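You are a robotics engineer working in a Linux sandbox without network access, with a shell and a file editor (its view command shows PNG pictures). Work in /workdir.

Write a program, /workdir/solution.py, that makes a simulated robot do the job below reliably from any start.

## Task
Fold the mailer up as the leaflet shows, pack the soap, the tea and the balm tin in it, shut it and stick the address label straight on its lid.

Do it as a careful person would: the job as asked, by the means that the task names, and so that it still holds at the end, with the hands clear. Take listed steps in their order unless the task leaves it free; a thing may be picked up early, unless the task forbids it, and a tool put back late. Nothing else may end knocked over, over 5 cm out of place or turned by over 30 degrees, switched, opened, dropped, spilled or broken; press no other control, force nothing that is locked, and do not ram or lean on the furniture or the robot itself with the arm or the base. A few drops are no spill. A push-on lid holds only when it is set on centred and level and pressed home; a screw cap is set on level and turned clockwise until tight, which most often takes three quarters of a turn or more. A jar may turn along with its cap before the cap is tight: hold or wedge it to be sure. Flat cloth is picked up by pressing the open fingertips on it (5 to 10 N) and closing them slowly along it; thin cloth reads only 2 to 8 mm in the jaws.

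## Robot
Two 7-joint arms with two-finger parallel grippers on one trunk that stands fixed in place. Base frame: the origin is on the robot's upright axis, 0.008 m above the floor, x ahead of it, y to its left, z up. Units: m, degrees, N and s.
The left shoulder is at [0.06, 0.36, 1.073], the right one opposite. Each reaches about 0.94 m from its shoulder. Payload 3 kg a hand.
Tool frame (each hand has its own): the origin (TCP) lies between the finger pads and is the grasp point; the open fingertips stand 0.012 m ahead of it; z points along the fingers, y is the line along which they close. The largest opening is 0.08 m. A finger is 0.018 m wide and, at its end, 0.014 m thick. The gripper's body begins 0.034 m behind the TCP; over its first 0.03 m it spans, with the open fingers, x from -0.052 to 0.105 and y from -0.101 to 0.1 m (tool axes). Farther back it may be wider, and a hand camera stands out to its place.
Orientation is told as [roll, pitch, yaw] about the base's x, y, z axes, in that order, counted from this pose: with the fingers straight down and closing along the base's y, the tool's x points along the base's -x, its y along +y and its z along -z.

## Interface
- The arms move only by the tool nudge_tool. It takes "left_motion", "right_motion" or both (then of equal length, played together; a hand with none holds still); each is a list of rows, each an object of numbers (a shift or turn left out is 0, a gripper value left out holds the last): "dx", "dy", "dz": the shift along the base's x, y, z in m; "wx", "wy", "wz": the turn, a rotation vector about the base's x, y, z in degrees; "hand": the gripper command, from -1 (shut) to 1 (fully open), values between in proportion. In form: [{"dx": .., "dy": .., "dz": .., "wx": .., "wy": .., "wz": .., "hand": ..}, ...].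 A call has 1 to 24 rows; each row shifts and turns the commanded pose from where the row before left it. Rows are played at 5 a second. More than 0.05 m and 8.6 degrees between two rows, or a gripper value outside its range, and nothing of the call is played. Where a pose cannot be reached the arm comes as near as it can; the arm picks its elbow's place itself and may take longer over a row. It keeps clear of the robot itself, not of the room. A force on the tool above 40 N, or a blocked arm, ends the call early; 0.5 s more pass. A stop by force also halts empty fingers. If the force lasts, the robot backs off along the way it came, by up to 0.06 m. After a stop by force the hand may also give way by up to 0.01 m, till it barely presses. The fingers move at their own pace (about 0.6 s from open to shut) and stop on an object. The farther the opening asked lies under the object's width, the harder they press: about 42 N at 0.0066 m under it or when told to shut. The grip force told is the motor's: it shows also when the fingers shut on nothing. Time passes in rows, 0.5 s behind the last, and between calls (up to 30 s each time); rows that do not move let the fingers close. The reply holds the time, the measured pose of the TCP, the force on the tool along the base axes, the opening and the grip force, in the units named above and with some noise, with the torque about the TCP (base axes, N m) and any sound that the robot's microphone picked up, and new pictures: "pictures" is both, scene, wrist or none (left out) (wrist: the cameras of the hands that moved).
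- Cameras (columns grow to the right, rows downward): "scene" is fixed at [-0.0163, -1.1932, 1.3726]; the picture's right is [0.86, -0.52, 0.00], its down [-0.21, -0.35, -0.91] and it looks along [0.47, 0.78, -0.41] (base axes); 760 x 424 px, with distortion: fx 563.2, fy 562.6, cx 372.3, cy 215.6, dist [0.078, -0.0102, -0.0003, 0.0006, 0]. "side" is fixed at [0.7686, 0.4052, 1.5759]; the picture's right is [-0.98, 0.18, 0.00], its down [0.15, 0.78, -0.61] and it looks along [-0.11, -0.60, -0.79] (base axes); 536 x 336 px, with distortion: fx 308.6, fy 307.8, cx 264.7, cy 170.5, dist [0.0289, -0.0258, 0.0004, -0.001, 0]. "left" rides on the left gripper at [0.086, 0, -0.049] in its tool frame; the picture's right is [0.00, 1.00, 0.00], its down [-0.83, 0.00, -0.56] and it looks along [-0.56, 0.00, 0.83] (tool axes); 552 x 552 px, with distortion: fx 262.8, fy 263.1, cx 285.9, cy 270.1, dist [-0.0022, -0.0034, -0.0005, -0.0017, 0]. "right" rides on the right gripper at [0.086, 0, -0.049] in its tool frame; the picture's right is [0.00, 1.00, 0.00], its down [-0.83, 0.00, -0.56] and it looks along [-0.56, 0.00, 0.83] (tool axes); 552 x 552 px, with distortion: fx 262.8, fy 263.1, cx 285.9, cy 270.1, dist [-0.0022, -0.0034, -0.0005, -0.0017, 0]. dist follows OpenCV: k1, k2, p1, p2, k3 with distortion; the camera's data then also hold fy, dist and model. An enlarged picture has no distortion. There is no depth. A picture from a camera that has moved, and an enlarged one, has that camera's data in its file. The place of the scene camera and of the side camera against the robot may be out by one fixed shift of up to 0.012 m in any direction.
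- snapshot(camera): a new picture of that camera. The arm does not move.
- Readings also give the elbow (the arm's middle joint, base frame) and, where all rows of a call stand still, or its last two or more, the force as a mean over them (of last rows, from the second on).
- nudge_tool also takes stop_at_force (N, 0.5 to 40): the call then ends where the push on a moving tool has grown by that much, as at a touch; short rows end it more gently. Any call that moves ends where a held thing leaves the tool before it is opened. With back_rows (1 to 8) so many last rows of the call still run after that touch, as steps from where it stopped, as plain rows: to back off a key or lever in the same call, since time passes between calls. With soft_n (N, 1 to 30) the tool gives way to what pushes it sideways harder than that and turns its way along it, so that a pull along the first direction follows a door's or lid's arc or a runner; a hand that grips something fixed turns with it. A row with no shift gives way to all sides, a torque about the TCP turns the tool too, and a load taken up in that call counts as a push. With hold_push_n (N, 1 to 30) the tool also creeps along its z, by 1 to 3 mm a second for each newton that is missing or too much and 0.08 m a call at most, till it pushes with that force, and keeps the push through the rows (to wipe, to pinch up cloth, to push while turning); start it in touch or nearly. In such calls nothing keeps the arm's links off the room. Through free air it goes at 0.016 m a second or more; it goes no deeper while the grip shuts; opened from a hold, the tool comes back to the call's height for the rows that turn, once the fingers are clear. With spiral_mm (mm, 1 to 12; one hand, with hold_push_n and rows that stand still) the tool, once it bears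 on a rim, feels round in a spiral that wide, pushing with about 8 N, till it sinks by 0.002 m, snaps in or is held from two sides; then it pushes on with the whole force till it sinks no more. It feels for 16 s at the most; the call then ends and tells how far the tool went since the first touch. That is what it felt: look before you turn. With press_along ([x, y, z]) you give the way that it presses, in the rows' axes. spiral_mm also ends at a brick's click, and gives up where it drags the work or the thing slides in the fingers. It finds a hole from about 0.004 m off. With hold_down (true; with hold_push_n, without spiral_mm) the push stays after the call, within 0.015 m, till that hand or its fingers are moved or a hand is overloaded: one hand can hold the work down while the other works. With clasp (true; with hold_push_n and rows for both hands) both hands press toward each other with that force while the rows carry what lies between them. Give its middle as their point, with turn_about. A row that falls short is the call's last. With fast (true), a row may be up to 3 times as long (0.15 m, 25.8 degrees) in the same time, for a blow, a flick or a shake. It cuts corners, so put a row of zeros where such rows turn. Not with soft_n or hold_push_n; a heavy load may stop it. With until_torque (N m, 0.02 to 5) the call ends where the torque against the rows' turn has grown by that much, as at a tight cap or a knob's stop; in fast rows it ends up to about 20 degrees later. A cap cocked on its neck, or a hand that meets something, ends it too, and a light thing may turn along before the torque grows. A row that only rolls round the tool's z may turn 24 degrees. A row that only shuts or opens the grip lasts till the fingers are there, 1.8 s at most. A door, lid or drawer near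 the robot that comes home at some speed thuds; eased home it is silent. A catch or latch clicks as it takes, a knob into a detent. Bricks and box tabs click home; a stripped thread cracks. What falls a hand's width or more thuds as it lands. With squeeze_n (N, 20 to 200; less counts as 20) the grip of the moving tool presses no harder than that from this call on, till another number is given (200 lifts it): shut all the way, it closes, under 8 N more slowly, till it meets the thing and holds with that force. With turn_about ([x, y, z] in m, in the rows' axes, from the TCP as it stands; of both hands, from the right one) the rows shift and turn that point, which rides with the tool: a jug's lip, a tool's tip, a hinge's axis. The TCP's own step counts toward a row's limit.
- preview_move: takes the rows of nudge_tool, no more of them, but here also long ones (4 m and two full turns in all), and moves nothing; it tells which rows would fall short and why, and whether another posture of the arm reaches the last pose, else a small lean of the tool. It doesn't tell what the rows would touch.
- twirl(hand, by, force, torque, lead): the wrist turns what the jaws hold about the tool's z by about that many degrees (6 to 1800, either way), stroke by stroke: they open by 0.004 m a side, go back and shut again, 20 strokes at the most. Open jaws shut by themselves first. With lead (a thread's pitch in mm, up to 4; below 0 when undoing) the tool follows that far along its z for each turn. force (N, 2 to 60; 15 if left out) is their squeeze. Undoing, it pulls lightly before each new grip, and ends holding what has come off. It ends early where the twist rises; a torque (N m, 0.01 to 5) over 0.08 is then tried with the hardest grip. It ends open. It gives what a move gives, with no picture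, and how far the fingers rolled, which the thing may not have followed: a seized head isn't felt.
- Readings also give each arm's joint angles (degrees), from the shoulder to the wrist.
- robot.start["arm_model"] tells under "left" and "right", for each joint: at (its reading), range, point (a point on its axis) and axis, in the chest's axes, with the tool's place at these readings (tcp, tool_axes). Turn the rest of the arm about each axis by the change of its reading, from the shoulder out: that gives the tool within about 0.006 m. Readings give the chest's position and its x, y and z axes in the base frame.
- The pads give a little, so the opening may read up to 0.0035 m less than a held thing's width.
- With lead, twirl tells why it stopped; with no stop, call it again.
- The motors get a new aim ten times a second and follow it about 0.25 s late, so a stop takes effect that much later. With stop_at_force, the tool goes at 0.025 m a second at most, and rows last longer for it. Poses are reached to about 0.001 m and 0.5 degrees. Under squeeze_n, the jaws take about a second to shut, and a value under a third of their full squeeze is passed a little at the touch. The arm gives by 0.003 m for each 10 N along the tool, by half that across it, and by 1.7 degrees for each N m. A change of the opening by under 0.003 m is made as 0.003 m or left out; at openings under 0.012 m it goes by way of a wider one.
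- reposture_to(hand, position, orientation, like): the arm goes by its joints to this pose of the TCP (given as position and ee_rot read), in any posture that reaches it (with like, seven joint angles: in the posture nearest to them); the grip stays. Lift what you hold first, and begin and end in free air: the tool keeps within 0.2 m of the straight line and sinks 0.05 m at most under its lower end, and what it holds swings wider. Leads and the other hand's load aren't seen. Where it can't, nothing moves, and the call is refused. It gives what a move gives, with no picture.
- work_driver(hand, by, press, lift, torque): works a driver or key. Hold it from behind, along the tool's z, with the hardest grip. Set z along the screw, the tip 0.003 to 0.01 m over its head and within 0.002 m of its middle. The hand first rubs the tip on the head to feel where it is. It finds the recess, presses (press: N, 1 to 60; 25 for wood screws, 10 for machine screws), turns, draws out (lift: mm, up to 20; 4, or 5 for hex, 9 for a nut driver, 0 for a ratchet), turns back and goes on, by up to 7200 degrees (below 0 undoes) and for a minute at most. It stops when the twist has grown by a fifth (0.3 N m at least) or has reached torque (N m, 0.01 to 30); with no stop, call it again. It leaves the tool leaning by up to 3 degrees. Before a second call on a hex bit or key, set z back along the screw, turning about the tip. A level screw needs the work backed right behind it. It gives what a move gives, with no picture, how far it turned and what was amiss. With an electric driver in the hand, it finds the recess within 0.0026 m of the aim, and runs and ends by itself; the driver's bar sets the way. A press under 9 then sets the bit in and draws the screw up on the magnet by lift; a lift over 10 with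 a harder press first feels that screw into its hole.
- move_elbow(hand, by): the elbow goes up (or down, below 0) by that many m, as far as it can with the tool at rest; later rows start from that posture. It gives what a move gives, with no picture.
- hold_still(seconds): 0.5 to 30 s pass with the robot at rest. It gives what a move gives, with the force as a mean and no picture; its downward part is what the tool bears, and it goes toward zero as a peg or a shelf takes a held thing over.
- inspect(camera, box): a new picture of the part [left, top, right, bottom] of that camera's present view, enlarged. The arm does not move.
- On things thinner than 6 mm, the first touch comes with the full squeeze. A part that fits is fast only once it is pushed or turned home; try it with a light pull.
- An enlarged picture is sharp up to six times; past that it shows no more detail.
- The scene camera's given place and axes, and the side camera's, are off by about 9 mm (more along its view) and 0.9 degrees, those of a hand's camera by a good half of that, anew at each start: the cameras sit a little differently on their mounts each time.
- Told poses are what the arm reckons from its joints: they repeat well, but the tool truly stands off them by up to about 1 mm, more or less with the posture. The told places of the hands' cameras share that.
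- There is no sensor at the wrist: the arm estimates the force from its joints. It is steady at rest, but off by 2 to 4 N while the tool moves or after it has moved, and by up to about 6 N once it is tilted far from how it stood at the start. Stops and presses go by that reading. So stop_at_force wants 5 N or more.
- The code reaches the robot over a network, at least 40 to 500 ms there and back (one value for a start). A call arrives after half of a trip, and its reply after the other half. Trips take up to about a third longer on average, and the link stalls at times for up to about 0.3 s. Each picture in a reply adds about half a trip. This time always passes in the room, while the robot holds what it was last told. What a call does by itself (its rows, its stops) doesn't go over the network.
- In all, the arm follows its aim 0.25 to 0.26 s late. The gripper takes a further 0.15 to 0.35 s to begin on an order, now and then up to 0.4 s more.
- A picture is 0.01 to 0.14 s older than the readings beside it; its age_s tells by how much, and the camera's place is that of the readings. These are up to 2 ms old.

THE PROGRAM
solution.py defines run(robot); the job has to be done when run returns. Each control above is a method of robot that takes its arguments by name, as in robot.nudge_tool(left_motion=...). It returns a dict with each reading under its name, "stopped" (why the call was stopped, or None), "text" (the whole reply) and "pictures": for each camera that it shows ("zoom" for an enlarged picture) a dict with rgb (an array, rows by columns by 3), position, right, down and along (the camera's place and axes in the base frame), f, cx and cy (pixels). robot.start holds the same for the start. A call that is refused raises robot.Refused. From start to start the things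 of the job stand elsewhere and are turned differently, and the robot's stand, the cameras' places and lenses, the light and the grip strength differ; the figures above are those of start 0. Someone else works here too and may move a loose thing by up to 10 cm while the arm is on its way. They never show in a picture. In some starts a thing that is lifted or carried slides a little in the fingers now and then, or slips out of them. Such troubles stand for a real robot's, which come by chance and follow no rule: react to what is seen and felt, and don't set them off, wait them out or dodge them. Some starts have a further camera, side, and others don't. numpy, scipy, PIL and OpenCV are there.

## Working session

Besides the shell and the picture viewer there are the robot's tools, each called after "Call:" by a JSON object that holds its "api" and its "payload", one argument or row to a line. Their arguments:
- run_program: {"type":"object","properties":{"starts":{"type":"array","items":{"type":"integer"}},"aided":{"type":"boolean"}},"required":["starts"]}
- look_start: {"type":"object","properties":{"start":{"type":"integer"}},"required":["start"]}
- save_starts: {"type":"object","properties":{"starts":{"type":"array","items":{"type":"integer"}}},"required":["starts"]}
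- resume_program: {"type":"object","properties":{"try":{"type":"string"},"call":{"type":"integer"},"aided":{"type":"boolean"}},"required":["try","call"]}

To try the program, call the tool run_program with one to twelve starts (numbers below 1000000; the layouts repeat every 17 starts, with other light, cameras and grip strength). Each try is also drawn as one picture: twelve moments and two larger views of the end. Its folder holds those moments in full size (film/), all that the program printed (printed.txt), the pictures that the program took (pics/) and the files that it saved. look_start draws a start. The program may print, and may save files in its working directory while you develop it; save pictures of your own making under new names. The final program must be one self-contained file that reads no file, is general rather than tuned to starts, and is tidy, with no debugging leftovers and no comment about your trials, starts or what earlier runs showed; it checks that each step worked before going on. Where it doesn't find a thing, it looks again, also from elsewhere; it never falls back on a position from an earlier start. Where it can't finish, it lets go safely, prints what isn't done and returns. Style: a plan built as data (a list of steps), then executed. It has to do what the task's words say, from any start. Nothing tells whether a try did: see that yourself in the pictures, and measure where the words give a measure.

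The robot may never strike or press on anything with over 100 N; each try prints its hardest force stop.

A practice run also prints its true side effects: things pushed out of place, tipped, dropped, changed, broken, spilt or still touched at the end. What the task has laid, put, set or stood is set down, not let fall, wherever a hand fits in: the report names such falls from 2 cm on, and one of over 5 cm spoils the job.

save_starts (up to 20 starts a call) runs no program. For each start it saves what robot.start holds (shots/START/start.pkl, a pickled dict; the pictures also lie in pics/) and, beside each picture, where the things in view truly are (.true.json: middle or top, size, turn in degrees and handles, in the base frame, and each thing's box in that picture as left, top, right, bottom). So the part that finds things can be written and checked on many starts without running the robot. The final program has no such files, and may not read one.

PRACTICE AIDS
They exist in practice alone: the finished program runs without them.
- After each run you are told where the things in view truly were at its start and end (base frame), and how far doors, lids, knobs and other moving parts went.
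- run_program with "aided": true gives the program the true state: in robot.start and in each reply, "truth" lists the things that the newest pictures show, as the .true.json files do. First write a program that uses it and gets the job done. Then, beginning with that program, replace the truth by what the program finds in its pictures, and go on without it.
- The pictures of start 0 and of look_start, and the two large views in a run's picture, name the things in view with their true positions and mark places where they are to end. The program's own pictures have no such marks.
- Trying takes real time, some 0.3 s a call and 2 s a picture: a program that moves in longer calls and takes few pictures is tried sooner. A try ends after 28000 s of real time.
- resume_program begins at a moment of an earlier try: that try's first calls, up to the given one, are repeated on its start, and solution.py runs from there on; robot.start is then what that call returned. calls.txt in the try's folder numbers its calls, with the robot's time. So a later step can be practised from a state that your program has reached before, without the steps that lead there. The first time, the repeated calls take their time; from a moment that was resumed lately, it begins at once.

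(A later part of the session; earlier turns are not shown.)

```bash
cd /workdir && sed -n 305,345p dev/steps.py; cat dev/core.py
```

```text
    raise_back(rig, box, hand)
    stand_aside(rig, box, hand)
    leave_wall(rig, box, holder, 75)


def lift_side(rig, bench, hand):
    """Tips the box till a finger fits under its side strip, and bends the strip up."""
    box, holder = bench.mailer.frame, OTHER[hand]
    crease = box.sub((SIDE[hand] * 103.3, 0, 1.5), (SIDE[hand], 0, 0))

    def pad(angle, out=0):
        point = (115.5 * cos(angle) + out, -10, 115.5 * sin(angle))
        return crease.pose(point, (0, -1, 0), 36, leaning(25, -8 * min(1, angle / 60)), (0, 18, 0), (1, 0, 0))

    wall = take_wall(rig, bench, holder)
    rig.travel(hand, raised(pad(10, 25), 25), bench.height + 100, [pad(10), pad(100)])
    rig.move({hand: pad(10, 25), holder: wall_hold(tipped(box, 10), holder, wall)}, step=8, swing=4)
    rig.move({holder: wall_hold(tipped(box, 20), holder, wall)}, step=8, swing=4)
    rig.move({hand: pad(10)}, step=10)
    rig.move({holder: [wall_hold(tipped(box, angle), holder, wall) for angle in (15, 10, 5, 0)]})
    brace_wall(rig, box, holder, 89)
    rig.move({hand: [pad(angle) for angle in [*range(20, 101, 10), *range(90, 39, -10)]] + [pad(30, 35)]})
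    if bench.mailer.state['back wall'] < 82:
        rig.move({hand: raised(rig.aim[hand], 40)})
        raise_back(rig, box, hand)
    stand_aside(rig, box, hand)
    leave_wall(rig, box, holder, wall + 3)


def corner_hold(box, hand, angle, press):
    """The jaws round the front ear while the back of the hand bears on the top of the back ear."""
    side = SIDE[hand]
    point = (side * (100 + 84 * sin(12)), 52.5 - 22 * sin(angle) + 51 * cos(angle), 1.5 + 22 * cos(angle) + 51 * sin(angle) - press)
    along = np.array([side * sin(12), cos(12), 0])
    return box.pose(point, -along, 40, -along * sin(10) - UP * cos(10), (-44, 0, -40))


def hold_both_walls(rig, bench, hand):
    """Leaves one hand holding the front and the back wall upright."""
    box, helper, angle = bench.mailer.frame, OTHER[hand], bench.mailer.state['back wall']
    take_wall(rig, bench, helper)
import re
from collections import namedtuple

import cv2
import numpy as np
from scipy.optimize import least_squares
from scipy.spatial.transform import Rotation

HANDS = ('left', 'right')
OTHER = {'left': 'right', 'right': 'left'}
SIDE = {'left': -1, 'right': 1}
DOWNWARD = np.diag([-1.0, 1.0, -1.0])
UP = np.array([0.0, 0.0, 1.0])
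TIP = 12.3
TWIST_RANGE = {'left': (-250.0, 110.0), 'right': (-110.0, 250.0)}
USUAL_POSTURE = (-45.0, 32.0, 68.0, 130.0, -25.0, 58.0, 55.0)

Pose = namedtuple('Pose', 'p R gap')


class Trouble(Exception):
    """A step did not come off."""


def sin(degrees):
    return np.sin(np.radians(degrees))


def cos(degrees):
    return np.cos(np.radians(degrees))


def wrap(degrees, period=360.0):
    return (degrees + period / 2) % period - period / 2


def heading(vector):
    return float(np.degrees(np.arctan2(vector[1], vector[0])))


def unit(vector):
    vector = np.asarray(vector, float)
    return vector / np.linalg.norm(vector)


def turn(rotation_vector):
    return Rotation.from_rotvec(rotation_vector, degrees=True).as_matrix()


def spin(degrees):
    return turn(UP * degrees)


def turn_between(start, end):
    return Rotation.from_matrix(end @ start.T).as_rotvec(degrees=True)


def axes_from(z, x):
    z = unit(z)
    x = unit(np.asarray(x, float) - z * np.dot(z, x))
    return np.column_stack([x, np.cross(z, x), z])


def leaning(towards_x=0.0, towards_y=0.0):
    """Where the fingers point when the wrist leans that many degrees towards +x and +y."""
    return unit([-np.tan(np.radians(towards_x)), -np.tan(np.radians(towards_y)), -1.0])


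def raised(pose, height):
    return pose._replace(p=pose.p + UP * height)


def drawn_back(pose, distance):
    return pose._replace(p=pose.p - pose.R[:, 2] * distance)


def between(start, end, part):
    return Pose(start.p + (end.p - start.p) * part, turn(turn_between(start.R, end.R) * part) @ start.R, end.gap)


class Frame:
    """An origin and three axes in the base frame; the axes may be mirrored."""

    def __init__(self, origin, axes):
        self.origin, self.axes = np.asarray(origin, float), np.asarray(axes, float)

    @property
    def yaw(self):
        return heading(self.axes[:, 0])

    def out(self, points):
        return self.origin + np.asarray(points, float) @ self.axes.T

    def into(self, points):
        return (np.asarray(points, float) - self.origin) @ self.axes

    def sub(self, origin=(0, 0, 0), x=(1, 0, 0), y=(0, 1, 0), z=(0, 0, 1)):
        return Frame(self.out(origin), self.axes @ np.column_stack([x, y, z]))

    def pose(self, point, camera, gap, fingers=(0, 0, -1), at=(0, 0, TIP), side=None):
        """The hand with its point `at` on `point`; `at` counts its y towards `side`."""
        R = axes_from(self.axes @ fingers, self.axes @ camera)
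        at = np.array(at, float)
        if side is not None:
            at[1] *= np.sign(R[:, 1] @ (self.axes @ side))
        return Pose(self.out(point) - R @ at, R, gap)


class Arm:
    """The joints of one arm, from the model that the robot tells at the start."""

    def __init__(self, start, hand):
        model, chest = start['arm_model'][hand], np.array(start['chest position']) * 1000
        self.zero, self.range = np.array(model['at']), np.array(model['range'])
        self.points, self.axes = chest + np.array(model['point']) * 1000, np.array(model['axis'])
        self.tool = Pose(chest + np.array(model['tcp']) * 1000, np.array(model['tool_axes']).T, 0)
        self.outward = 1 if hand == 'left' else -1

    def forward(self, joints):
        """The tool's pose, and a point on the axis and the axis of each joint."""
        R, shift, points, axes = np.eye(3), np.zeros(3), [], []
        for point, axis, swing in zip(self.points, self.axes, turn(self.axes * (joints - self.zero)[:, None])):
            points.append(R @ point + shift)
            axes.append(R @ axis)
            R, shift = R @ swing, shift + R @ (point - swing @ point)
        return Pose(R @ self.tool.p + shift, R @ self.tool.R, 0), np.array(points), np.array(axes)

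    def jacobian(self, joints):
        tool, points, axes = self.forward(joints)
        return tool, np.hstack([np.cross(axes, (tool.p - points) / 1000), axes]).T

    def follow(self, joints, pose):
        """The joints after the smallest change that brings the tool to the pose."""
        for _ in range(2):
            tool, J = self.jacobian(joints)
            miss = np.append(np.degrees((pose.p - tool.p) / 1000), turn_between(tool.R, pose.R))
            joints = joints + J.T @ np.linalg.solve(J @ J.T + 1e-4 * np.eye(6), miss)
        return joints

    def elbow(self, joints):
        """How many degrees the elbow is swung outward from its highest place."""
        shoulder, elbow, wrist = self.forward(joints)[1][[0, 3, 4]]
        out = unit(np.cross(UP, wrist - shoulder))
        return heading([(elbow - shoulder) @ unit(np.cross(wrist - shoulder, out)), (elbow - shoulder) @ out * self.outward])

    def swings(self, joints):
        """Each way of swinging the elbow with the tool at rest, as the postures passed."""
        pose, ways = self.forward(joints)[0], [[joints]]
        for sense in (1, -1):
            way = [joints]
            for _ in range(30):
                free = np.linalg.svd(self.jacobian(way[-1])[1])[2][-1]
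                free *= sense * np.sign(self.elbow(way[-1] + free) - self.elbow(way[-1]))
                way = way + [self.follow(way[-1] + 14 * free, pose)]
                if abs(self.elbow(way[-1]) - 35) > 55 or self.room(way[-1]) < min(3, self.room(way[-2])):
                    break
                ways.append(way)
        return ways

    def room(self, joints):
        return np.min([joints - self.range[:, 0], self.range[:, 1] - joints])

    def ease(self, joints, poses):
        """How well, in degrees, the arm keeps off a straight wrist, an upright shoulder and its stops along the poses."""
        ease = 90.0
        for pose in poses:
            joints = self.follow(joints, pose)
            ease = min(ease, joints[5], 1.5 * joints[1], 2 * self.room(joints), 70 - abs(self.elbow(joints) - 35))
        return ease


class Rig:
    """The two arms, moved by poses in millimetres."""

    def __init__(self, robot):
        self.robot, self.reply = robot, robot.start
        self.aim = {hand: self.measured(hand) for hand in HANDS}
        self.arms = {hand: Arm(robot.start, hand) for hand in HANDS}
        self.heard, self.loads = '', {}

    def measured(self, hand):
        R = Rotation.from_euler('xyz', self.reply[hand + '_ee_rot'], degrees=True).as_matrix() @ DOWNWARD
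        return Pose(np.array(self.reply[hand + '_position']) * 1000, R, self.gap(hand))

    def gap(self, hand):
        return self.reply[hand + '_gripper_width'] * 1000

    def force(self, hand):
        return np.array(self.reply[hand + '_wrist_force'])

    def joints(self, hand):
        return np.array(self.reply[hand + '_joint angles'])

    def reposture(self, hand, joints):
        pose = self.aim[hand]
        angles = Rotation.from_matrix(pose.R @ DOWNWARD).as_euler('xyz', degrees=True)
        try:
            self.reply = self.robot.reposture_to(hand=hand, position=(pose.p / 1000).tolist(), orientation=angles.tolist(),
                                                 like=joints.tolist())
        except self.robot.Refused:
            return False
        if self.reply['stopped']:
            self.aim[hand] = self.measured(hand)._replace(gap=pose.gap)
        return not self.reply['stopped']

    def elbow_out(self, hand):
        """Gives an arm whose fingers point down its usual posture."""
        arm, joints = self.arms[hand], np.array(USUAL_POSTURE)
        for part in np.linspace(0.2, 1, 8):
            joints = arm.follow(joints, between(arm.forward(joints)[0], self.aim[hand], part))
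        self.reposture(hand, joints)

    def ready_elbow(self, hand, poses):
        """Swings the elbow beforehand where the poses would cramp the arm."""
        arm, joints = self.arms[hand], self.joints(hand)
        if arm.ease(joints, poses) < 28:
            way = max(arm.swings(joints), key=lambda way: min(arm.ease(way[-1], poses), 38) - 0.4 * len(way))
            for joints in way[:0:-2][::-1]:
                if not self.reposture(hand, joints):
                    break

    def stations(self, paths, step, swing):
        """The poses of the hands at the end of each row, both hands in step."""
        stations, last = [], {hand: self.aim[hand] for hand in paths}
        for index in range(max(map(len, paths.values()))):
            goals = {hand: path[min(index, len(path) - 1)] for hand, path in paths.items()}
            count = int(np.ceil(max(max(np.linalg.norm(goal.p - last[hand].p) / step, 1,
                                        np.linalg.norm(turn_between(last[hand].R, goal.R)) / swing)
                                    for hand, goal in goals.items()) - 1e-6))
            stations += [{hand: between(last[hand], goal, (row + 1) / count) for hand, goal in goals.items()}
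                         for row in range(count)]
            last = goals
        return stations

    def row_to(self, hand, pose):
        """One row from the present aim to the pose, rounded as the robot rounds it."""
        aim = self.aim[hand]
        shift, twist = np.round(pose.p - aim.p, 1), np.round(turn_between(aim.R, pose.R), 1)
        self.aim[hand] = Pose(aim.p + shift, turn(twist) @ aim.R, pose.gap)
        values = [*(shift / 1000), *twist, np.clip(pose.gap / 40 - 1, -1, 1)]
        return dict(zip(('dx', 'dy', 'dz', 'wx', 'wy', 'wz', 'hand'), map(float, values)))

    def move(self, paths, step=30.0, swing=8.0, snags=0, free=False, **options):
        """Plays the paths; tells whether an asked-for touch ended them.

        A flap slipping out from between the jaws ends a call but not the move, and so do up to `snags` jolts.
        """
        paths = {hand: [path] if isinstance(path, Pose) else path for hand, path in paths.items()}
        stations = self.stations(paths, step, swing)
        for _ in range(len(stations) // 24 + 8):
            for hand in paths if free else ():
                self.ready_elbow(hand, [station[hand] for station in stations[:24]])
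            rows = {hand + '_motion': [self.row_to(hand, station[hand]) for station in stations[:24]] for hand in paths}
            self.reply = self.robot.nudge_tool(**rows, **options)
            self.heard += self.reply['text']
            reason = self.reply['stopped']
            astray = [hand for hand in paths if reason or f'{hand} hand out of reach' in self.reply['text']]
            for hand in astray:
                asked, self.aim[hand] = self.aim[hand], self.measured(hand)._replace(gap=self.aim[hand].gap)
                if not reason and (np.linalg.norm(asked.p - self.aim[hand].p) > 25
                                   or np.linalg.norm(turn_between(asked.R, self.aim[hand].R)) > 15):
                    raise Trouble(f'the {hand} arm cannot reach')
            played = 24
            if reason:
                row = re.search(r'row (\d+)', reason)
                if 'left the tool' not in reason:
                    if 'stop_at_force' in options:
                        return True
                    snags -= 1
                if snags < 0 or not row:
                    raise Trouble(reason)
                played = min(int(row.group(1)), len(stations)) - 1
            stations = stations[played:]
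            if not stations:
                return False
            if astray:
                stations = self.stations({hand: [station[hand] for station in stations] for hand in paths}, step, swing)
        raise Trouble('a move kept being stopped')

    def grip(self, hand, gap, **options):
        self.move({hand: [self.aim[hand]._replace(gap=gap)] * 2}, **options)

    def bear(self, hand, pose, way, lag, reach=6.0):
        """Pushes along `way` from the pose till the arm gives by `lag` (about 2 N a millimetre).

        Tells how far past the pose it met something, or None where it met nothing within `reach`.
        """
        depth = lag
        for _ in range(12):
            self.move({hand: pose._replace(p=pose.p + way * depth)}, step=4)
            met = (self.measured(hand).p - pose.p) @ way
            if abs(depth - met - lag) < 0.6:
                return met
            if met > reach:
                break
            depth = met + lag
        return None

    @staticmethod
    def way_over(hand, start, goal, height):
        """Up to the height, across with the wrist turning inside its range, and down."""
        parts = []
        for pose in (start, goal):
            axis = np.cross(-UP, pose.R[:, 2])
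            tilt = axis / max(np.linalg.norm(axis), 1e-9) * np.degrees(np.arccos(np.clip(-pose.R[2, 2], -1, 1)))
            low = TWIST_RANGE[hand][0]
            parts.append((tilt, (heading(-(turn(-tilt) @ pose.R)[:, 0]) - low) % 360 + low))
        (tilt0, twist0), (tilt1, twist1) = parts
        above = [np.array([*pose.p[:2], max(pose.p[2], height)]) for pose in (start, goal)]
        path = [start._replace(p=above[0])]
        for part in (1 / 3, 2 / 3, 1):
            R = turn(tilt0 + (tilt1 - tilt0) * part) @ spin(twist0 + (twist1 - twist0) * part) @ DOWNWARD
            path.append(Pose(above[0] + (above[1] - above[0]) * part, R, goal.gap))
        return path + [goal]

    def travel(self, hand, goal, height, ahead=()):
        self.move({hand: self.way_over(hand, self.aim[hand], goal, height)}, free=True)
        self.ready_elbow(hand, [station[hand] for station in self.stations({hand: [goal, *ahead]}, 40, 12)])

    def travel_both(self, goals, height):
        ways = {hand: self.way_over(hand, self.aim[hand], goal, height) for hand, goal in goals.items()}
        self.move(ways, step=40, free=True)
```

```bash
cd /workdir && cat dev/sight.py dev/bench.py
```

```text
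# The flat blank, with u to its right and v towards its lid from the middle of its base.
# For each panel: the panel that it hangs on, a point on that crease, and its corners at u > 0.
MIDDLE_PANELS = {
    'front wall': ('base', (0, -52.5), [(100, -52.5), (100, -106.4)]),
    'back wall': ('base', (0, 52.5), [(100, 52.5), (100, 107.3)]),
    'lid': ('back wall', (0, 107.3), [(92.3, 107.3), (92.3, 209.1)]),
    'tuck flap': ('lid', (0, 209.1), [(87, 209.1), (87, 238), (81, 250), (72, 255.4), (62, 257)]),
}
SIDE_PANELS = {
    'front ear': ('front wall', (100, 0), [(100, -55), (147.3, -56), (147.3, -89), (122, -103), (100, -104)]),
    'back ear': ('back wall', (100, 0), [(100, 55), (147.3, 56), (147.3, 89), (122, 103), (100, 104)]),
    'wing': ('lid', (92.3, 0), [(92.3, 108), (108, 116), (120, 127), (137, 152), (137, 185), (92.3, 201.5)]),
    'outer wall': ('base', (103.3, 0), [(103.3, -52.5), (158.3, -52.5), (158.3, 52.5), (103.3, 52.5)]),
    'wall top': ('{} outer wall', (158.3, 0), [(158.3, -49.5), (165.1, -49), (165.1, 49), (158.3, 49.5)]),
    'inner wall': ('{} wall top', (165.1, 0), [(165.1, -48.7), (216.7, -45.8), (216.7, 45.8), (165.1, 48.7)]),
}
PANELS = {name: (parent, np.append(crease, 0.0), np.vstack([corners, np.multiply(corners, (-1, 1))]))
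          for name, (parent, crease, corners) in MIDDLE_PANELS.items()}
PANELS.update({f'{hand} {name}': (parent.format(hand), np.append(crease, 0.0) * side, np.multiply(corners, (side, 1)))
               for hand, side in SIDE.items() for name, (parent, crease, corners) in SIDE_PANELS.items()})
MAP_CORNER, MAP_CELL, MAP_SHAPE = np.array([100.0, -920.0]), 4.0, (240, 420)


def slab(length, width, bottom, top):
    return np.array([(x * length / 2, y * width / 2, z) for x in (-1, 1) for y in (-1, 1) for z in (bottom, top)])


def drum(radius, bottom, top):
    return np.array([(radius * cos(angle), radius * sin(angle), z) for angle in range(0, 360, 15) for z in (bottom, top)])


def tipped(frame, angle):
    """The mailer's frame when its front is lifted and its back crease stays on the table."""
    return frame.sub((0, 52.5, 0), y=(0, cos(angle), -sin(angle)), z=(0, sin(angle), cos(angle))).sub((0, -52.5, 0))


def mailer_faces(folds, eye):
    """The face that each panel shows to the eye."""
    base = tipped(Frame(UP * 1.5, np.eye(3)), folds['base'])
    places, faces = {'base': base}, [base.out(slab(206.6, 105, 1.5, 1.5)[::2])]
    for name, (parent, crease, corners) in PANELS.items():
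        fold = turn(np.sign([crease[1], -crease[0], 0]) * folds[name])
        place = places[name] = places[parent].sub(crease - fold @ crease, *fold.T)
        faces.append(place.out(np.insert(corners, 2, 1.5 * np.tanh(place.into(eye)[2] / 5), axis=1)))
    return faces


def map_cells(height):
    cells = MAP_CORNER + MAP_CELL * np.moveaxis(np.indices(MAP_SHAPE), 0, -1)
    return np.dstack([cells, np.full(MAP_SHAPE, height)])


def painted(shape, outlines):
    """A mask with the convex hulls of the outlines (as column, row) filled."""
    mask = np.zeros(shape, np.uint8)
    for outline in outlines:
        cv2.fillConvexPoly(mask, cv2.convexHull(np.int32(np.clip(outline, -5000, 5000) * 8)), 1, shift=3)
    return mask


def sampled(image, pixels):
    return cv2.remap(image, np.float32(pixels), None, cv2.INTER_LINEAR)


def disc(radius):
    return cv2.getStructuringElement(cv2.MORPH_ELLIPSE, (2 * radius + 1,) * 2)


class View:
    """One picture of a hand's camera, split into how much each pixel has of each colour of the job."""

    def __init__(self, picture, mount):
        self.focal, self.centre = np.array([picture['f'], picture.get('fy', picture['f'])]), np.array([picture['cx'], picture['cy']])
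        self.told = Frame(np.array(picture['position']) * 1000, np.column_stack([picture[key] for key in ('right', 'down', 'along')]))
        self.mount = mount
        lens = np.vstack([np.column_stack([np.diag(self.focal), self.centre]), UP])
        rgb = cv2.undistort(np.float32(picture['rgb']), lens, np.array(picture.get('dist', np.zeros(5))))
        red, green, blue = cv2.split(np.log(cv2.GaussianBlur(rgb, (0, 0), 0.8) + 8))
        warm, sallow = red - green, green - blue
        rays = (np.dstack(np.indices(warm.shape)[::-1]) - self.centre) / self.focal
        fingers = (rays[..., 1] > 0.33) & (np.abs(rays[..., 0]) > 0.35) & (np.abs(rays[..., 0]) < 0.25 + rays[..., 1] * 1.2)
        self.clear = cv2.erode(np.float32(~fingers & (rays[..., 1] < 0.75) & (rgb.max(axis=2) > 0)), disc(3))
        wood = (warm > 0.1) & (warm < 0.35) & (sallow > 0.2) & (self.clear > 0)
        yellow = cv2.GaussianBlur(sallow - 1.5 * warm, (0, 0), 1)
        yellow -= np.median(yellow[wood]) if wood.any() else 0
        tints = {'green': np.minimum((0.15 - warm) / 0.4, sallow / 0.2),
                 'blue': (0.15 - sallow) / 0.35,
                 'yellow': np.minimum(np.minimum(yellow / 0.13, (warm + 0.04) / 0.08), sallow / 0.3),
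                 'red': np.minimum(-yellow / 0.4, warm / 0.3),
                 'white': (blue - np.median(blue[wood] if wood.any() else blue) + 0.4) / 1.1,
                 'wood': np.minimum(np.minimum(warm / 0.16, (sallow - 0.08) / 0.22), (0.5 - warm) / 0.2)}
        self.tints = {name: np.clip(tint, 0, 1) for name, tint in tints.items()}

    def camera(self):
        return Frame(self.told.out(self.mount[:3]), self.told.axes @ turn(self.mount[3:]))

    def project(self, points):
        rays = self.camera().into(points)
        return rays[..., :2] / np.maximum(rays[..., 2:], 1) * self.focal + self.centre

    def from_above(self, tint, height):
        """A map of the tint on that level, from -1 to 1, with 0 where this view does not reach."""
        return sampled((2 * self.tints[tint] - 1) * self.clear, self.project(map_cells(height)))


class Thing:
    """Something of one tint, made of convex solids, whose state holds its place, its yaw and its other measures."""

    def __init__(self, tint, solids, level, symmetry=360, **state):
        self.tint, self.solids, self.level, self.symmetry = tint, solids, level, symmetry
        self.state = {'x': 550.0, 'y': 0.0, 'z': 0.0, 'yaw': 0.0, **state}

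    @property
    def frame(self):
        return Frame([self.state[key] for key in 'xyz'], spin(self.state['yaw']))

    def corners(self, view):
        frame = self.frame
        return [frame.out(solid) for solid in self.solids(self.state, frame.into(view.told.origin))]

    def search(self, views, allowed, span=180):
        """Puts the thing on the allowed map cell, and at the yaw, where its outline suits the views best."""
        level, start, best = self.state['z'] + self.level, self.state['yaw'], (-np.inf,)
        maps = [view.from_above(self.tint, level) for view in views]
        for self.state['yaw'] in start + np.arange(-min(span, self.symmetry / 2), min(span, self.symmetry / 2), 7.5):
            score = 0
            for view, tint in zip(views, maps):
                eye = view.told.origin
                shades = [(eye + (solid - eye) * (eye[2] - level) / np.maximum(eye[2] - solid[:, 2:], 60)
                           - self.frame.origin)[:, 1::-1] / MAP_CELL for solid in self.corners(view)]
                half = int(min(np.abs(np.vstack(shades)).max() + 6, 90))
                inside = painted((2 * half + 1,) * 2, [shade + half for shade in shades])
                rim = cv2.dilate(inside, disc(4)) - inside
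                score = score + cv2.filter2D(tint, -1, inside / max(inside.sum(), 1) - rim / max(rim.sum(), 1), borderType=cv2.BORDER_CONSTANT)
            score = np.where(allowed, score, -99)
            cell = np.unravel_index(score.argmax(), MAP_SHAPE)
            best = max(best, (score[cell], *(MAP_CORNER + MAP_CELL * np.array(cell)), wrap(self.state['yaw'])))
        self.state.update(zip(('x', 'y', 'yaw'), best[1:]))

    def gauge(self, views, name, values):
        """Sets one measure to the value that suits the views best; where they cannot tell, it stays as it is."""
        start, scores = self.state[name], []
        for self.state[name] in values:
            outlines = [painted(view.clear.shape, map(view.project, self.corners(view))) for view in views]
            scores.append(sum(((2 * view.tints[self.tint] - 1) * view.clear)[inside > 0].sum() for view, inside in zip(views, outlines)))
        self.state[name] = float(values[np.argmax(scores - 2.0 * np.abs(values - start))])

    def edges(self, view, reach):
        """Points of the outline (as weights of the corners), their normals, and where the tint ends along these."""
        outlines = [view.project(solid) for solid in self.corners(view)]
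        pixels, weights, normals, first = np.vstack(outlines), [], [], 0
        pick = np.eye(len(pixels))
        for outline in outlines:
            hull = first + cv2.convexHull(np.float32(outline), returnPoints=False).ravel()
            first += len(outline)
            for a, b in zip(hull, np.roll(hull, -1)):
                along = pixels[b] - pixels[a]
                count = int(np.clip(np.linalg.norm(along) / 4, 1, 150))
                for part in (np.arange(count) + 0.5) / count:
                    weights.append(pick[a] * (1 - part) + pick[b] * part)
                    normals.append(unit((along[1] + 1e-9, -along[0])))
        weights, normals, offsets = np.array(weights), np.array(normals), np.arange(-reach - 2, reach + 2.1, 0.5)
        lines = (weights @ pixels)[:, None] + normals[:, None] * offsets[:, None]
        covered = sampled(np.float32(painted(view.clear.shape, outlines)), lines[:, (offsets >= 2) & (offsets <= 4)])
        shown = (covered.max(axis=1) < 0.3) & (sampled(view.clear, lines[:, np.abs(offsets) <= 4]).min(axis=1) > 0.9)
        tint = sampled(view.tints[self.tint], lines) - 0.5
        ends = (tint[:, 3:-4] > 0) & (tint[:, 4:-3] <= 0) & (tint[:, :-7] - tint[:, 7:] > 0.35)
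        nearest = 3 + np.where(ends, np.abs(offsets[3:-4] + 0.25), np.inf).argmin(axis=1)
        found = np.flatnonzero(shown & ends.any(axis=1))
        inner, outer = tint[found, nearest[found]], tint[found, nearest[found] + 1]
        spots = lines[found, nearest[found]] + normals[found] * (0.5 * inner / (inner - outer))[:, None]
        return weights[found], normals[found], spots, shown.sum()

    def fit(self, views, doubts, mounts=(), reaches=(10, 7, 4, 2)):
        """Adjusts the measures named in `doubts`, and the mounts, to the views. Tells the share of the outline that was found."""
        mount_doubt = np.tile([5, 5, 5, 0.5, 0.5, 0.5], len(mounts))
        prior = np.array([0, *(self.state[name] for name in doubts), *0 * mount_doubt])
        scale = np.array([0.7, *doubts.values(), *mount_doubt])
        values = np.concatenate([prior[:1 + len(doubts)], *mounts])

        def misses(values):
            self.state.update(zip(doubts, values[1:]))
            for mount, part in zip(mounts, values[1 + len(doubts):].reshape(-1, 6)):
                mount[:] = part
            return np.concatenate([((weights @ view.project(np.vstack(self.corners(view))) - spots) * normals).sum(axis=1) + values[0]
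                                   for view, (weights, normals, spots, _) in zip(views, edges)])

        for reach in reaches:
            edges = [self.edges(view, reach) for view in views]
            miss = misses(values)
            slopes = np.column_stack([(misses(values + step) - miss) / 0.01 for step in np.diag(scale * 0.01)])
            change = np.zeros(len(values))
            for _ in range(6):
                trust = 0.3 / (1 + ((miss + slopes @ change) / (0.25 * reach)) ** 2)
                change = np.linalg.solve(slopes.T * trust @ slopes + np.eye(len(values)), (prior - values) / scale - slopes.T * trust @ miss)
            values = values + change * scale
            miss = misses(values)
        return (np.abs(miss) < 1.5).sum() / max(sum(edge[3] for edge in edges), 12)


Good = namedtuple('Good', 'tint solid width place lean')
GOODS = {'soap': Good('yellow', slab(75, 49, 2, 21), 50, -49, 8),
         'tea': Good('blue', slab(75, 42, 0, 22), 42, 53, -8),
         'balm tin': Good('red', drum(24, 13, 21), 48, 4, 0)}
LABEL_HEIGHT = 75

# The room that each stage of the work takes round the mailer, as discs (u, v, radius): high up, and close to the table.
FLAT_ROOM = [(0, -150, 125), (-100, -150, 110), (160, 0, 85), (0, 150, 150), (0, 300, 125)]
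FLAT_FLOOR = [(0, -160, 55), (-100, -160, 50), (0, 290, 80), (0, 52, 225)]
BOX_ROOM = [(side * u, v, radius) for side in (-1, 1) for u, v, radius in ((270, -25, 95), (150, -30, 120), (60, 90, 100), (190, 90, 75))]
BOX_FLOOR = [(side * u, v, radius) for side in (-1, 1) for u, v, radius in ((165, 60, 60), (165, -60, 60), (240, -15, 45), (300, -15, 45))]
TURNING_ROOM = [(0, 0, 250)]


def eye_pose(place, target, slant, roll=0.0):
    """The open hand with its camera on the place, turned towards the target and `slant` degrees off straight down."""
    place = np.array([np.clip(place[0], 320, 640), *place[1:]])
    R = spin(heading(target - place)) @ turn((0, 34 - slant, 0)) @ DOWNWARD @ turn(np.array([sin(34), 0, -cos(34)]) * roll)
    return Pose(place - R @ (86, 0, -49), R, 80)


def apart(points, point):
    return np.linalg.norm(np.asarray(points)[..., :2] - np.asarray(point)[..., :2], axis=-1)


def lack(have, need):
    return np.maximum(need - have, 0)


def cheapest(cells, cost):
    return cells[np.unravel_index(cost.argmin(), cost.shape)]


class Bench:
    """What is known of the table and the things on it, and the looks that tell it."""

    def __init__(self, rig):
        self.rig, self.mounts = rig, {hand: np.zeros(6) for hand in HANDS}
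        self.mailer = Thing('green', mailer_faces, 3, z=740.0, **dict.fromkeys(['base', *PANELS], 0.0))
        self.things = {name: Thing(good.tint, lambda *_, good=good: [good.solid], 20, 180 if good.lean else 1) for name, good in GOODS.items()}
        self.things['label'] = Thing('white', lambda *_: [slab(85, 60, LABEL_HEIGHT, LABEL_HEIGHT)[::2]], LABEL_HEIGHT, 180)
        self.loose, self.packed = {'base'}, []
        self.table = self.cells = self.inland = self.clearance = self.turning_spot = self.flat_spot = self.box_spot = None

    @property
    def height(self):
        return self.mailer.state['z']

    @property
    def lid_angle(self):
        """How far the lid leans forward from upright."""
        return self.mailer.state['back wall'] + self.mailer.state['lid'] - 90

    def view(self, hand):
        return View(self.rig.robot.snapshot(camera=hand)['pictures'][hand], self.mounts[hand])

    def watch(self, target, back=150, aside=290, above=310, slant=40, roll=0):
        """Takes both hands clear, to either side of the target, and looks at it."""
        target = np.array([*target[:2], self.height])
        self.rig.travel_both({hand: eye_pose(target + (-back, -side * aside, above), target, slant, side * roll)
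                              for hand, side in SIDE.items()}, self.height + 130)
        return [self.view(hand) for hand in HANDS]

    def overview(self):
        places = {hand: np.array([320, -30 - 350 * side, 1170]) for hand, side in SIDE.items()}
        self.rig.travel_both({hand: eye_pose(place, place + (400, 80 * SIDE[hand], 0), 34) for hand, place in places.items()}, self.height + 260)
        return [self.view(hand) for hand in HANDS]

    def close_views(self):
        middle = self.mailer.frame.out((0, 50, 0))
        return self.watch(middle, 170, 200, 380, 26, -45) + self.watch(middle, 30, 310, 320, 44)

    def find_table(self, views):
        """The table's frame lies on its front edge, with x pointing inland."""
        self.cells = map_cells(self.height)
        wood = np.sign(sum(np.maximum(view.from_above('wood', self.height), view.from_above('green', self.height)) for view in views))
        ahead, best = (self.cells[..., 0] < 720) & (np.abs(self.cells[..., 1] + 120) < 450), (-np.inf,)
        for yaw in np.arange(-20, 20.1, 0.5):
            beyond = np.histogram((self.cells @ spin(yaw))[ahead, 0], range(0, 900, 2), weights=wood[ahead])[0][::-1].cumsum()[::-1]
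            best = max(best, (beyond.max(), 2.0 * beyond.argmax() / cos(yaw), yaw))
        edge = Thing('wood', lambda *_: [slab(100, 800, -25, 0) + (50, -120, 0)], 0, x=best[1], z=self.height, yaw=best[2])
        edge.fit(views, {'x': 10, 'yaw': 2})
        self.table = edge.frame
        depth, across, _ = np.moveaxis(self.table.into(self.cells), -1, 0)
        band = (depth > 20) & (depth < 250)
        sums = np.histogram(across[band], range(-1000, 801, 4), weights=wood[band] - 0.1)[0].cumsum()
        right_end, left_end = -1000 + 4 * sums[:200].argmin(), 4 * sums[250:].argmax()
        self.inland = np.min([depth, across - right_end, left_end - across, 560 - depth], axis=0)

    def find_obstacles(self, views):
        """Whatever shows as bare wood in no view, and is none of the job's things, stands in the way."""
        bare = np.max([view.from_above('wood', self.height) for view in views], axis=0) > 0.2
        known = [solid for thing in (self.mailer, *map(self.things.get, GOODS)) for solid in thing.corners(views[0])]
        known = cv2.dilate(painted(MAP_SHAPE, [(solid[:, :2] - MAP_CORNER)[:, ::-1] / MAP_CELL for solid in known]), disc(4))
        feeder = self.things['label'].frame.out(slab(145, 120, 0, 0) + (30, 0, 0))
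        blocked = cv2.morphologyEx(np.uint8(~bare & (known == 0) & (self.inland > 10)), cv2.MORPH_OPEN, disc(4))
        blocked |= painted(MAP_SHAPE, [(feeder[:, :2] - MAP_CORNER)[:, ::-1] / MAP_CELL])
        self.clearance = MAP_CELL * (cv2.distanceTransform(1 - blocked, cv2.DIST_L2, 5) - cv2.distanceTransform(blocked, cv2.DIST_L2, 5))

    def crowding(self, places, yaw, room):
        """By how many millimetres, in all, the discs of the room would run into obstacles."""
        total = 0
        for u, v, radius in room:
            index = np.int32(np.clip(((places + spin(yaw) @ (u, v, 0))[..., :2] - MAP_CORNER) / MAP_CELL + 0.5, 0, np.subtract(MAP_SHAPE, 1)))
            total = total + lack(self.clearance[index[..., 0], index[..., 1]], radius)
        return total

    def choose_spots(self):
        """Where the blank is turned, where it lies across the table's edge for its first folds, and where the box is finished."""
        cells, yaw, depth = self.cells, self.table.yaw, self.table.into(self.cells)[..., 0]
        cost = 6 * self.crowding(cells, yaw - 90, BOX_ROOM) + 9 * lack(self.inland, 85) + apart(cells, (560, 0))
        self.box_spot = Frame(cheapest(cells, cost), spin(yaw - 90))
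        cost = 6 * self.crowding(cells, yaw, TURNING_ROOM) + 2 * lack(depth, 190) + 9 * lack(self.inland, 110) + apart(cells, self.box_spot.origin)
        self.turning_spot = Frame(cheapest(cells, cost), spin(yaw))
        cost = 6 * self.crowding(cells, yaw, FLAT_ROOM) + 50 * lack(2, np.abs(depth - 78)) + np.abs(cells[..., 1] + 70)
        self.flat_spot = Frame(cheapest(cells, cost), spin(yaw))

    def intrusion(self, places):
        """By how many millimetres a good on these places would lie in the way of the folding."""
        way = np.linspace(self.mailer.frame.out((0, 50, 0)), self.turning_spot.origin, 6)
        discs = [(middle, 238) for middle in way] + [(middle, 222) for middle in np.linspace(way[-1], self.flat_spot.out((0, 50, 0)), 4)]
        discs += [(spot.out((u, v, 0)), radius) for spot, floor in ((self.flat_spot, FLAT_FLOOR), (self.box_spot, BOX_FLOOR)) for u, v, radius in floor]
        return np.max([lack(np.abs(self.box_spot.into(places)[..., 0]), 255), *(lack(apart(places, middle), radius + 45) for middle, radius in discs)], axis=0)

    def parking_place(self, name, hand):
        cells, reach = self.cells, apart(self.cells, self.rig.arms[hand].points[0])
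        faults = self.intrusion(cells) + 2 * lack(self.inland, 55) + lack(reach, 330) + lack(720, reach)
        faults += self.crowding(cells, self.table.yaw, [(0, 0, 65), (0, 85, 35), (0, -85, 35), (-90, 0, 35)])
        faults += sum(lack(apart(cells, self.things[other].frame.origin), 100) for other in GOODS if other != name)
        return cheapest(cells, 20 * faults + apart(cells, self.things[name].frame.origin))

    def settle(self, name, views, radius):
        """Looks for a thing in the views, within the radius of where it was; tells whether it is there."""
        thing = self.things[name]
        before = dict(thing.state)
        thing.search(views, (self.inland > 0) & (apart(self.cells, thing.frame.origin) < radius))
        found = thing.fit(views, {'x': 10, 'y': 10, 'yaw': 8}) > 0.45
        thing.state = {**thing.state, 'yaw': wrap(thing.state['yaw'], 180)} if found else before
        return found

    def find(self, name, views):
        """Finds a thing in the views, or else from other places."""
        for attempt in range(3):
            if self.settle(name, views, np.inf):
                return
            views = self.overview() + self.watch((600, (1 - attempt) * 200 - 100), 200, 240, 400, 34)
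        raise Trouble(f'the {name} is nowhere to be seen')

    def look(self, folds=None):
        """Takes the hands clear and finds the mailer again. The folds must lie in their (lowest, usual, highest) range."""
        folds, mailer = folds or {}, self.mailer
        mailer.state.update({name: usual for name, (_, usual, _) in folds.items()})
        self.loose |= set(folds)
        expected = dict(mailer.state)
        for attempt in range(4):
            middle = mailer.frame.out((0, 50 * cos(mailer.state['back wall']), 0))
            views = self.watch(middle) if attempt < 2 else self.overview() + self.watch(middle, 60, 280, 380, 36)
            for searching in (False, True):
                if searching:
                    mailer.state.update(expected)
                    mailer.search(views, (self.inland > 0) & (apart(self.cells, mailer.frame.origin) < 200 * (1 + attempt)), 60 * (1 + attempt))
                for name in folds:
                    mailer.gauge(views, name, expected[name] + np.arange(-102, 31, 6).clip(min(-expected[name], -30)))
                share = mailer.fit(views, {'x': 15, 'y': 15, 'yaw': 6, **dict.fromkeys(sorted(self.loose), 4)})
                if share > 0.6:
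                    amiss = [name for name, (lowest, _, highest) in folds.items() if not lowest <= mailer.state[name] <= highest]
                    if amiss:
                        raise Trouble(', '.join(f'the {name} stands at {mailer.state[name]:.0f} degrees' for name in amiss))
                    return mailer.frame
        raise Trouble('the mailer is not to be made out')
```

```bash
cd /workdir && cat dev/dbg.py mk.py; ls runs | tail -20; ls runs/086_start24 runs/086_start24/film
```

```text
# ---------------------------------------------------------------- development helpers
np.set_printoptions(precision=1, suppress=True, linewidth=200)
import time,traceback,pickle,base64,zlib,builtins; T0=time.time()
SH={'right inner wall':'RI','right wall top':'RT','right outer wall':'RO','left inner wall':'LI','left wall top':'LT','left outer wall':'LO','right front ear':'RFe','left front ear':'LFe','right back ear':'RBe','left back ear':'LBe','front wall':'F','back wall':'B','lid':'Lid','tuck flap':'Tk','left lid wing':'LW','right lid wing':'RW','left wing':'LW','right wing':'RW','base':'t'}
def log(*a):
    with open('log.txt','a') as fh: builtins.print(*a,file=fh)
def print(*a): t=' '.join(map(str,a)); log('!!',t); builtins.print(t[:170 if t[:3]!='Not' else 50])
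class Spy:
    def __init__(s,robot,saved):
        s.r=robot; s.start={**saved.get('start',{}),**robot.start}; s.Refused=robot.Refused; s.T=saved.get('T',{}); s.n=saved.get('n',0); s.seen={}; s.note(robot.start); s.bench=None; s.pics=[]
    def note(s,r):
        new={t['name']:t for t in r.get('truth') or []}; s.T.update(new)
        for wall in('front','back'):
            for sd in('left','right'):
                e=new.get(f'mailer {sd} {wall} ear'); k=f'mailer {wall} wall'
                if e and k not in new and 'mailer' in s.T and 'axis' in e:
                    a=np.array(e['axis']); a=a*np.sign(a[2]+1e-9); y=s.T['mailer']['yaw']
                    if a[2]>.3: s.T[k]={'moves':1,'now':np.degrees(np.arctan2(a[2],(a@(-sin(y),cos(y),0))*(1 if wall=='back' else -1)))}
    def folds(s): return {SH[k[7:]]:round(x['now']) for k,x in s.T.items() if 'moves' in x and k[7:] in SH}
    def off(s):
        if 'mailer' not in s.T: return ''
        M=s.bench.mailer.frame; m=s.T['mailer']; q=M.into(np.array(m['centre'])*1000); return f"{q[0]:.0f},{q[1]:.0f} {wrap(m['yaw']-M.yaw):.0f} t{m['tilt']}"
    def __getattr__(s,name):
        def f(**k):
            if s.n>2500 or time.time()-T0>3000: raise SystemExit('watchdog')
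            r=getattr(s.r,name)(**k); s.n+=1; s.note(r)
            if name=='snapshot': s.pics=s.pics[-1:]+list(r['pictures'].values()); return r
            tag='/'.join([x.name for x in traceback.extract_stack()[4:-1] if x.name not in('move','run','<module>','carry_out','_carry','_look','<listcomp>')][-2:])
            with open('joints.txt','a') as fh: builtins.print(s.n,name[:5],'|'.join(' '.join(f'{a:4.0f}' for a in r[h+'_joint angles']) for h in HANDS),tag,file=fh)
            now={k:v for k,v in s.folds().items() if abs(v-s.seen.get(k,0))>2}; s.seen.update(now)
            F='|'.join(','.join(f'{x:.0f}' for x in np.array(r[h+'_wrist_force'])@s.bench.mailer.frame.axes) if np.linalg.norm(r[h+'_wrist_force'])>5 else '' for h in HANDS)
            ex=' | '.join(l for l in r['text'].split('\n') if name=='nudge_tool' and not l.startswith(('left_','right_','time_s','chest')) and 'joints allow' not in l and 'stops so far' not in l)[:110]
            if now or ex or len(F)>1 or 'grip' in tag: log(f' {s.n} {tag}',' '.join(f'{k}={v}' for k,v in sorted(now.items())),'|'+s.off()+'|'+F,*([f"g{r[h+'_gripper_width']*1000:.1f}" for h in HANDS if h+'_motion' in k] if 'grip' in tag or 'roll' in tag else []),'>>'+ex if ex else '')
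            return r
        return f
def dump(views,things,name):
    ims=[]
    for p,v in zip(SPY.pics[-len(views):],views[-2:]):
        im=np.ascontiguousarray(p['rgb'][...,::-1])
        for t in things:
            for x in t.corners(v): cv2.polylines(im,[cv2.convexHull(np.int32(v.project(x).clip(-5000,5000)*8))],True,(255,0,255),1,cv2.LINE_AA,3)
        ims.append(im[100:440,50:510])
    cv2.imwrite(f'{name}_{SPY.n:03d}.jpg',np.hstack(ims))
_fit=Thing.fit
def _f(self,views,*a,**k): self.share=_fit(self,views,*a,**k); self.views=views; return self.share
Thing.fit=_f
_l=Bench.look
def _look(self,*a,**k):
    try: return _l(self,*a,**k)
    finally:
        m=self.mailer; T=SPY.folds()
        if hasattr(m,'views'): log(f' {SPY.n} LOOK {m.share:.2f} off {SPY.off()}',' '.join(f"{SH[n]}={m.state[n]:.0f}"+(f"({T[SH[n]]})" if abs(T.get(SH[n],m.state[n])-m.state[n])>2.5 else '') for n in sorted(self.loose))); dump(m.views,[m],'look')
Bench.look=_look
_s=Bench.settle
def _settle(self,name,views,*a,**k):
    r=_s(self,name,views,*a,**k); t=self.things[name]; x=SPY.T.get(name.replace('label','address label'))
    log(f' {SPY.n} SETTLE {name} {r} {t.share:.2f}',t.frame.origin[:2].round(),*([np.array(x['centre'][:2])*1000-t.frame.origin[:2]] if x else [])); dump(views,[t],'settle'); return r
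Bench.settle=_settle
_c=carry_out
def carry_out(rig,bench,step):
    i=FIRST+PLAN.index(step); SPY.bench=bench
    if SAVED.get('bench'):
        B=SAVED.pop('bench'); bench.mailer.state=B.pop('mailer')
        for n,x in B.pop('things').items(): bench.things[n].state=x
        for k,v in B.items(): setattr(bench,k,Frame(*v) if isinstance(v,tuple) else v)
        bench.cells=map_cells(bench.height)
        if SAVED['at']!=SPY.n: return HOOK(rig,bench)
    B={k:(v.origin,v.axes) if isinstance(v,Frame) else v.astype('f2').astype('f4') if k in('inland','clearance') and v is not None else v for k,v in vars(bench).items() if k not in('rig','cells','views')}
    B.update(mailer=bench.mailer.state,things={n:t.state for n,t in bench.things.items()})
    pickle.dump({'bench':B,'n':SPY.n,'T':SPY.T,'start':{'arm_model':SPY.start['arm_model']}},open(f'state_{i:02d}.pkl','wb'))
    if i>=LAST: print('stopped before',i,'call',SPY.n); return False
    log(f'== {i} {step.title} (call {SPY.n})'); r=_c(rig,bench,step)
    if i==0 and r: log('table',bench.table.origin,round(bench.table.yaw,1),'box',bench.box_spot.origin[:2],'turn',bench.turning_spot.origin[:2],'flat',bench.flat_spot.origin[:2])
    return r
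_r=run
def run(robot):
    global SPY,PLAN
    SPY=Spy(robot,SAVED); PLAN=PLAN[FIRST:]; _r(SPY)
#!/usr/bin/env python3
"""mk.py [last step] | mk.py RUN step [last]  (resume; prints the call) | mk.py final"""
import sys,pickle,zlib,base64,py_compile,os
os.chdir('/workdir'); a=sys.argv[1:]
s=''.join(open(f'dev/{n}.py').read() for n in('core','sight','bench','steps'))
if a!=['final']:
    s+=open('dev/dbg.py').read(); first,saved=0,{}
    if a and 'start' in a[0]:
        first=int(a[1]); saved=pickle.load(open(f'runs/{a[0]}/state_{first:02d}.pkl','rb')); saved['at']=saved['n']; print('resume',a[0],'call',saved['n']); a=a[2:]
    s+=f"FIRST,LAST={first},{a[0] if a else 99}\nSAVED=pickle.loads(zlib.decompress(base64.b64decode({base64.b64encode(zlib.compress(pickle.dumps(saved)))})))\n"
open('solution.py','w').write(s); py_compile.compile('solution.py',doraise=True)
070_start15
071_start15
072_start15
073_start15
074_start15
075_start15
076_start15
077_start15
078_start15
079_start15
080_start15
081_start15
082_start15
083_start15
084_start20
085_start19
085_start22
085_start24
085_start26
086_start24
runs/086_start24:
calls.txt
film
film.png
joints.txt
log.txt
look_029.jpg
look_053.jpg
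look_060.jpg
look_067.jpg
look_075.jpg
look_078.jpg
look_085.jpg
look_099.jpg
look_122.jpg
look_138.jpg
look_150.jpg
pics
printed.txt
settle_026.jpg
settle_032.jpg
settle_040.jpg
settle_042.jpg
settle_050.jpg
solution.py
state_00.pkl
state_01.pkl
state_02.pkl
state_03.pkl
state_04.pkl
state_05.pkl
state_06.pkl
state_07.pkl
state_08.pkl
state_09.pkl
state_10.pkl

runs/086_start24/film:
00_0s.png
01_21s.png
02_50s.png
03_68s.png
04_87s.png
05_104s.png
06_133s.png
07_160s.png
08_190s.png
09_226s.png
10_284s.png
11_320s.png
```

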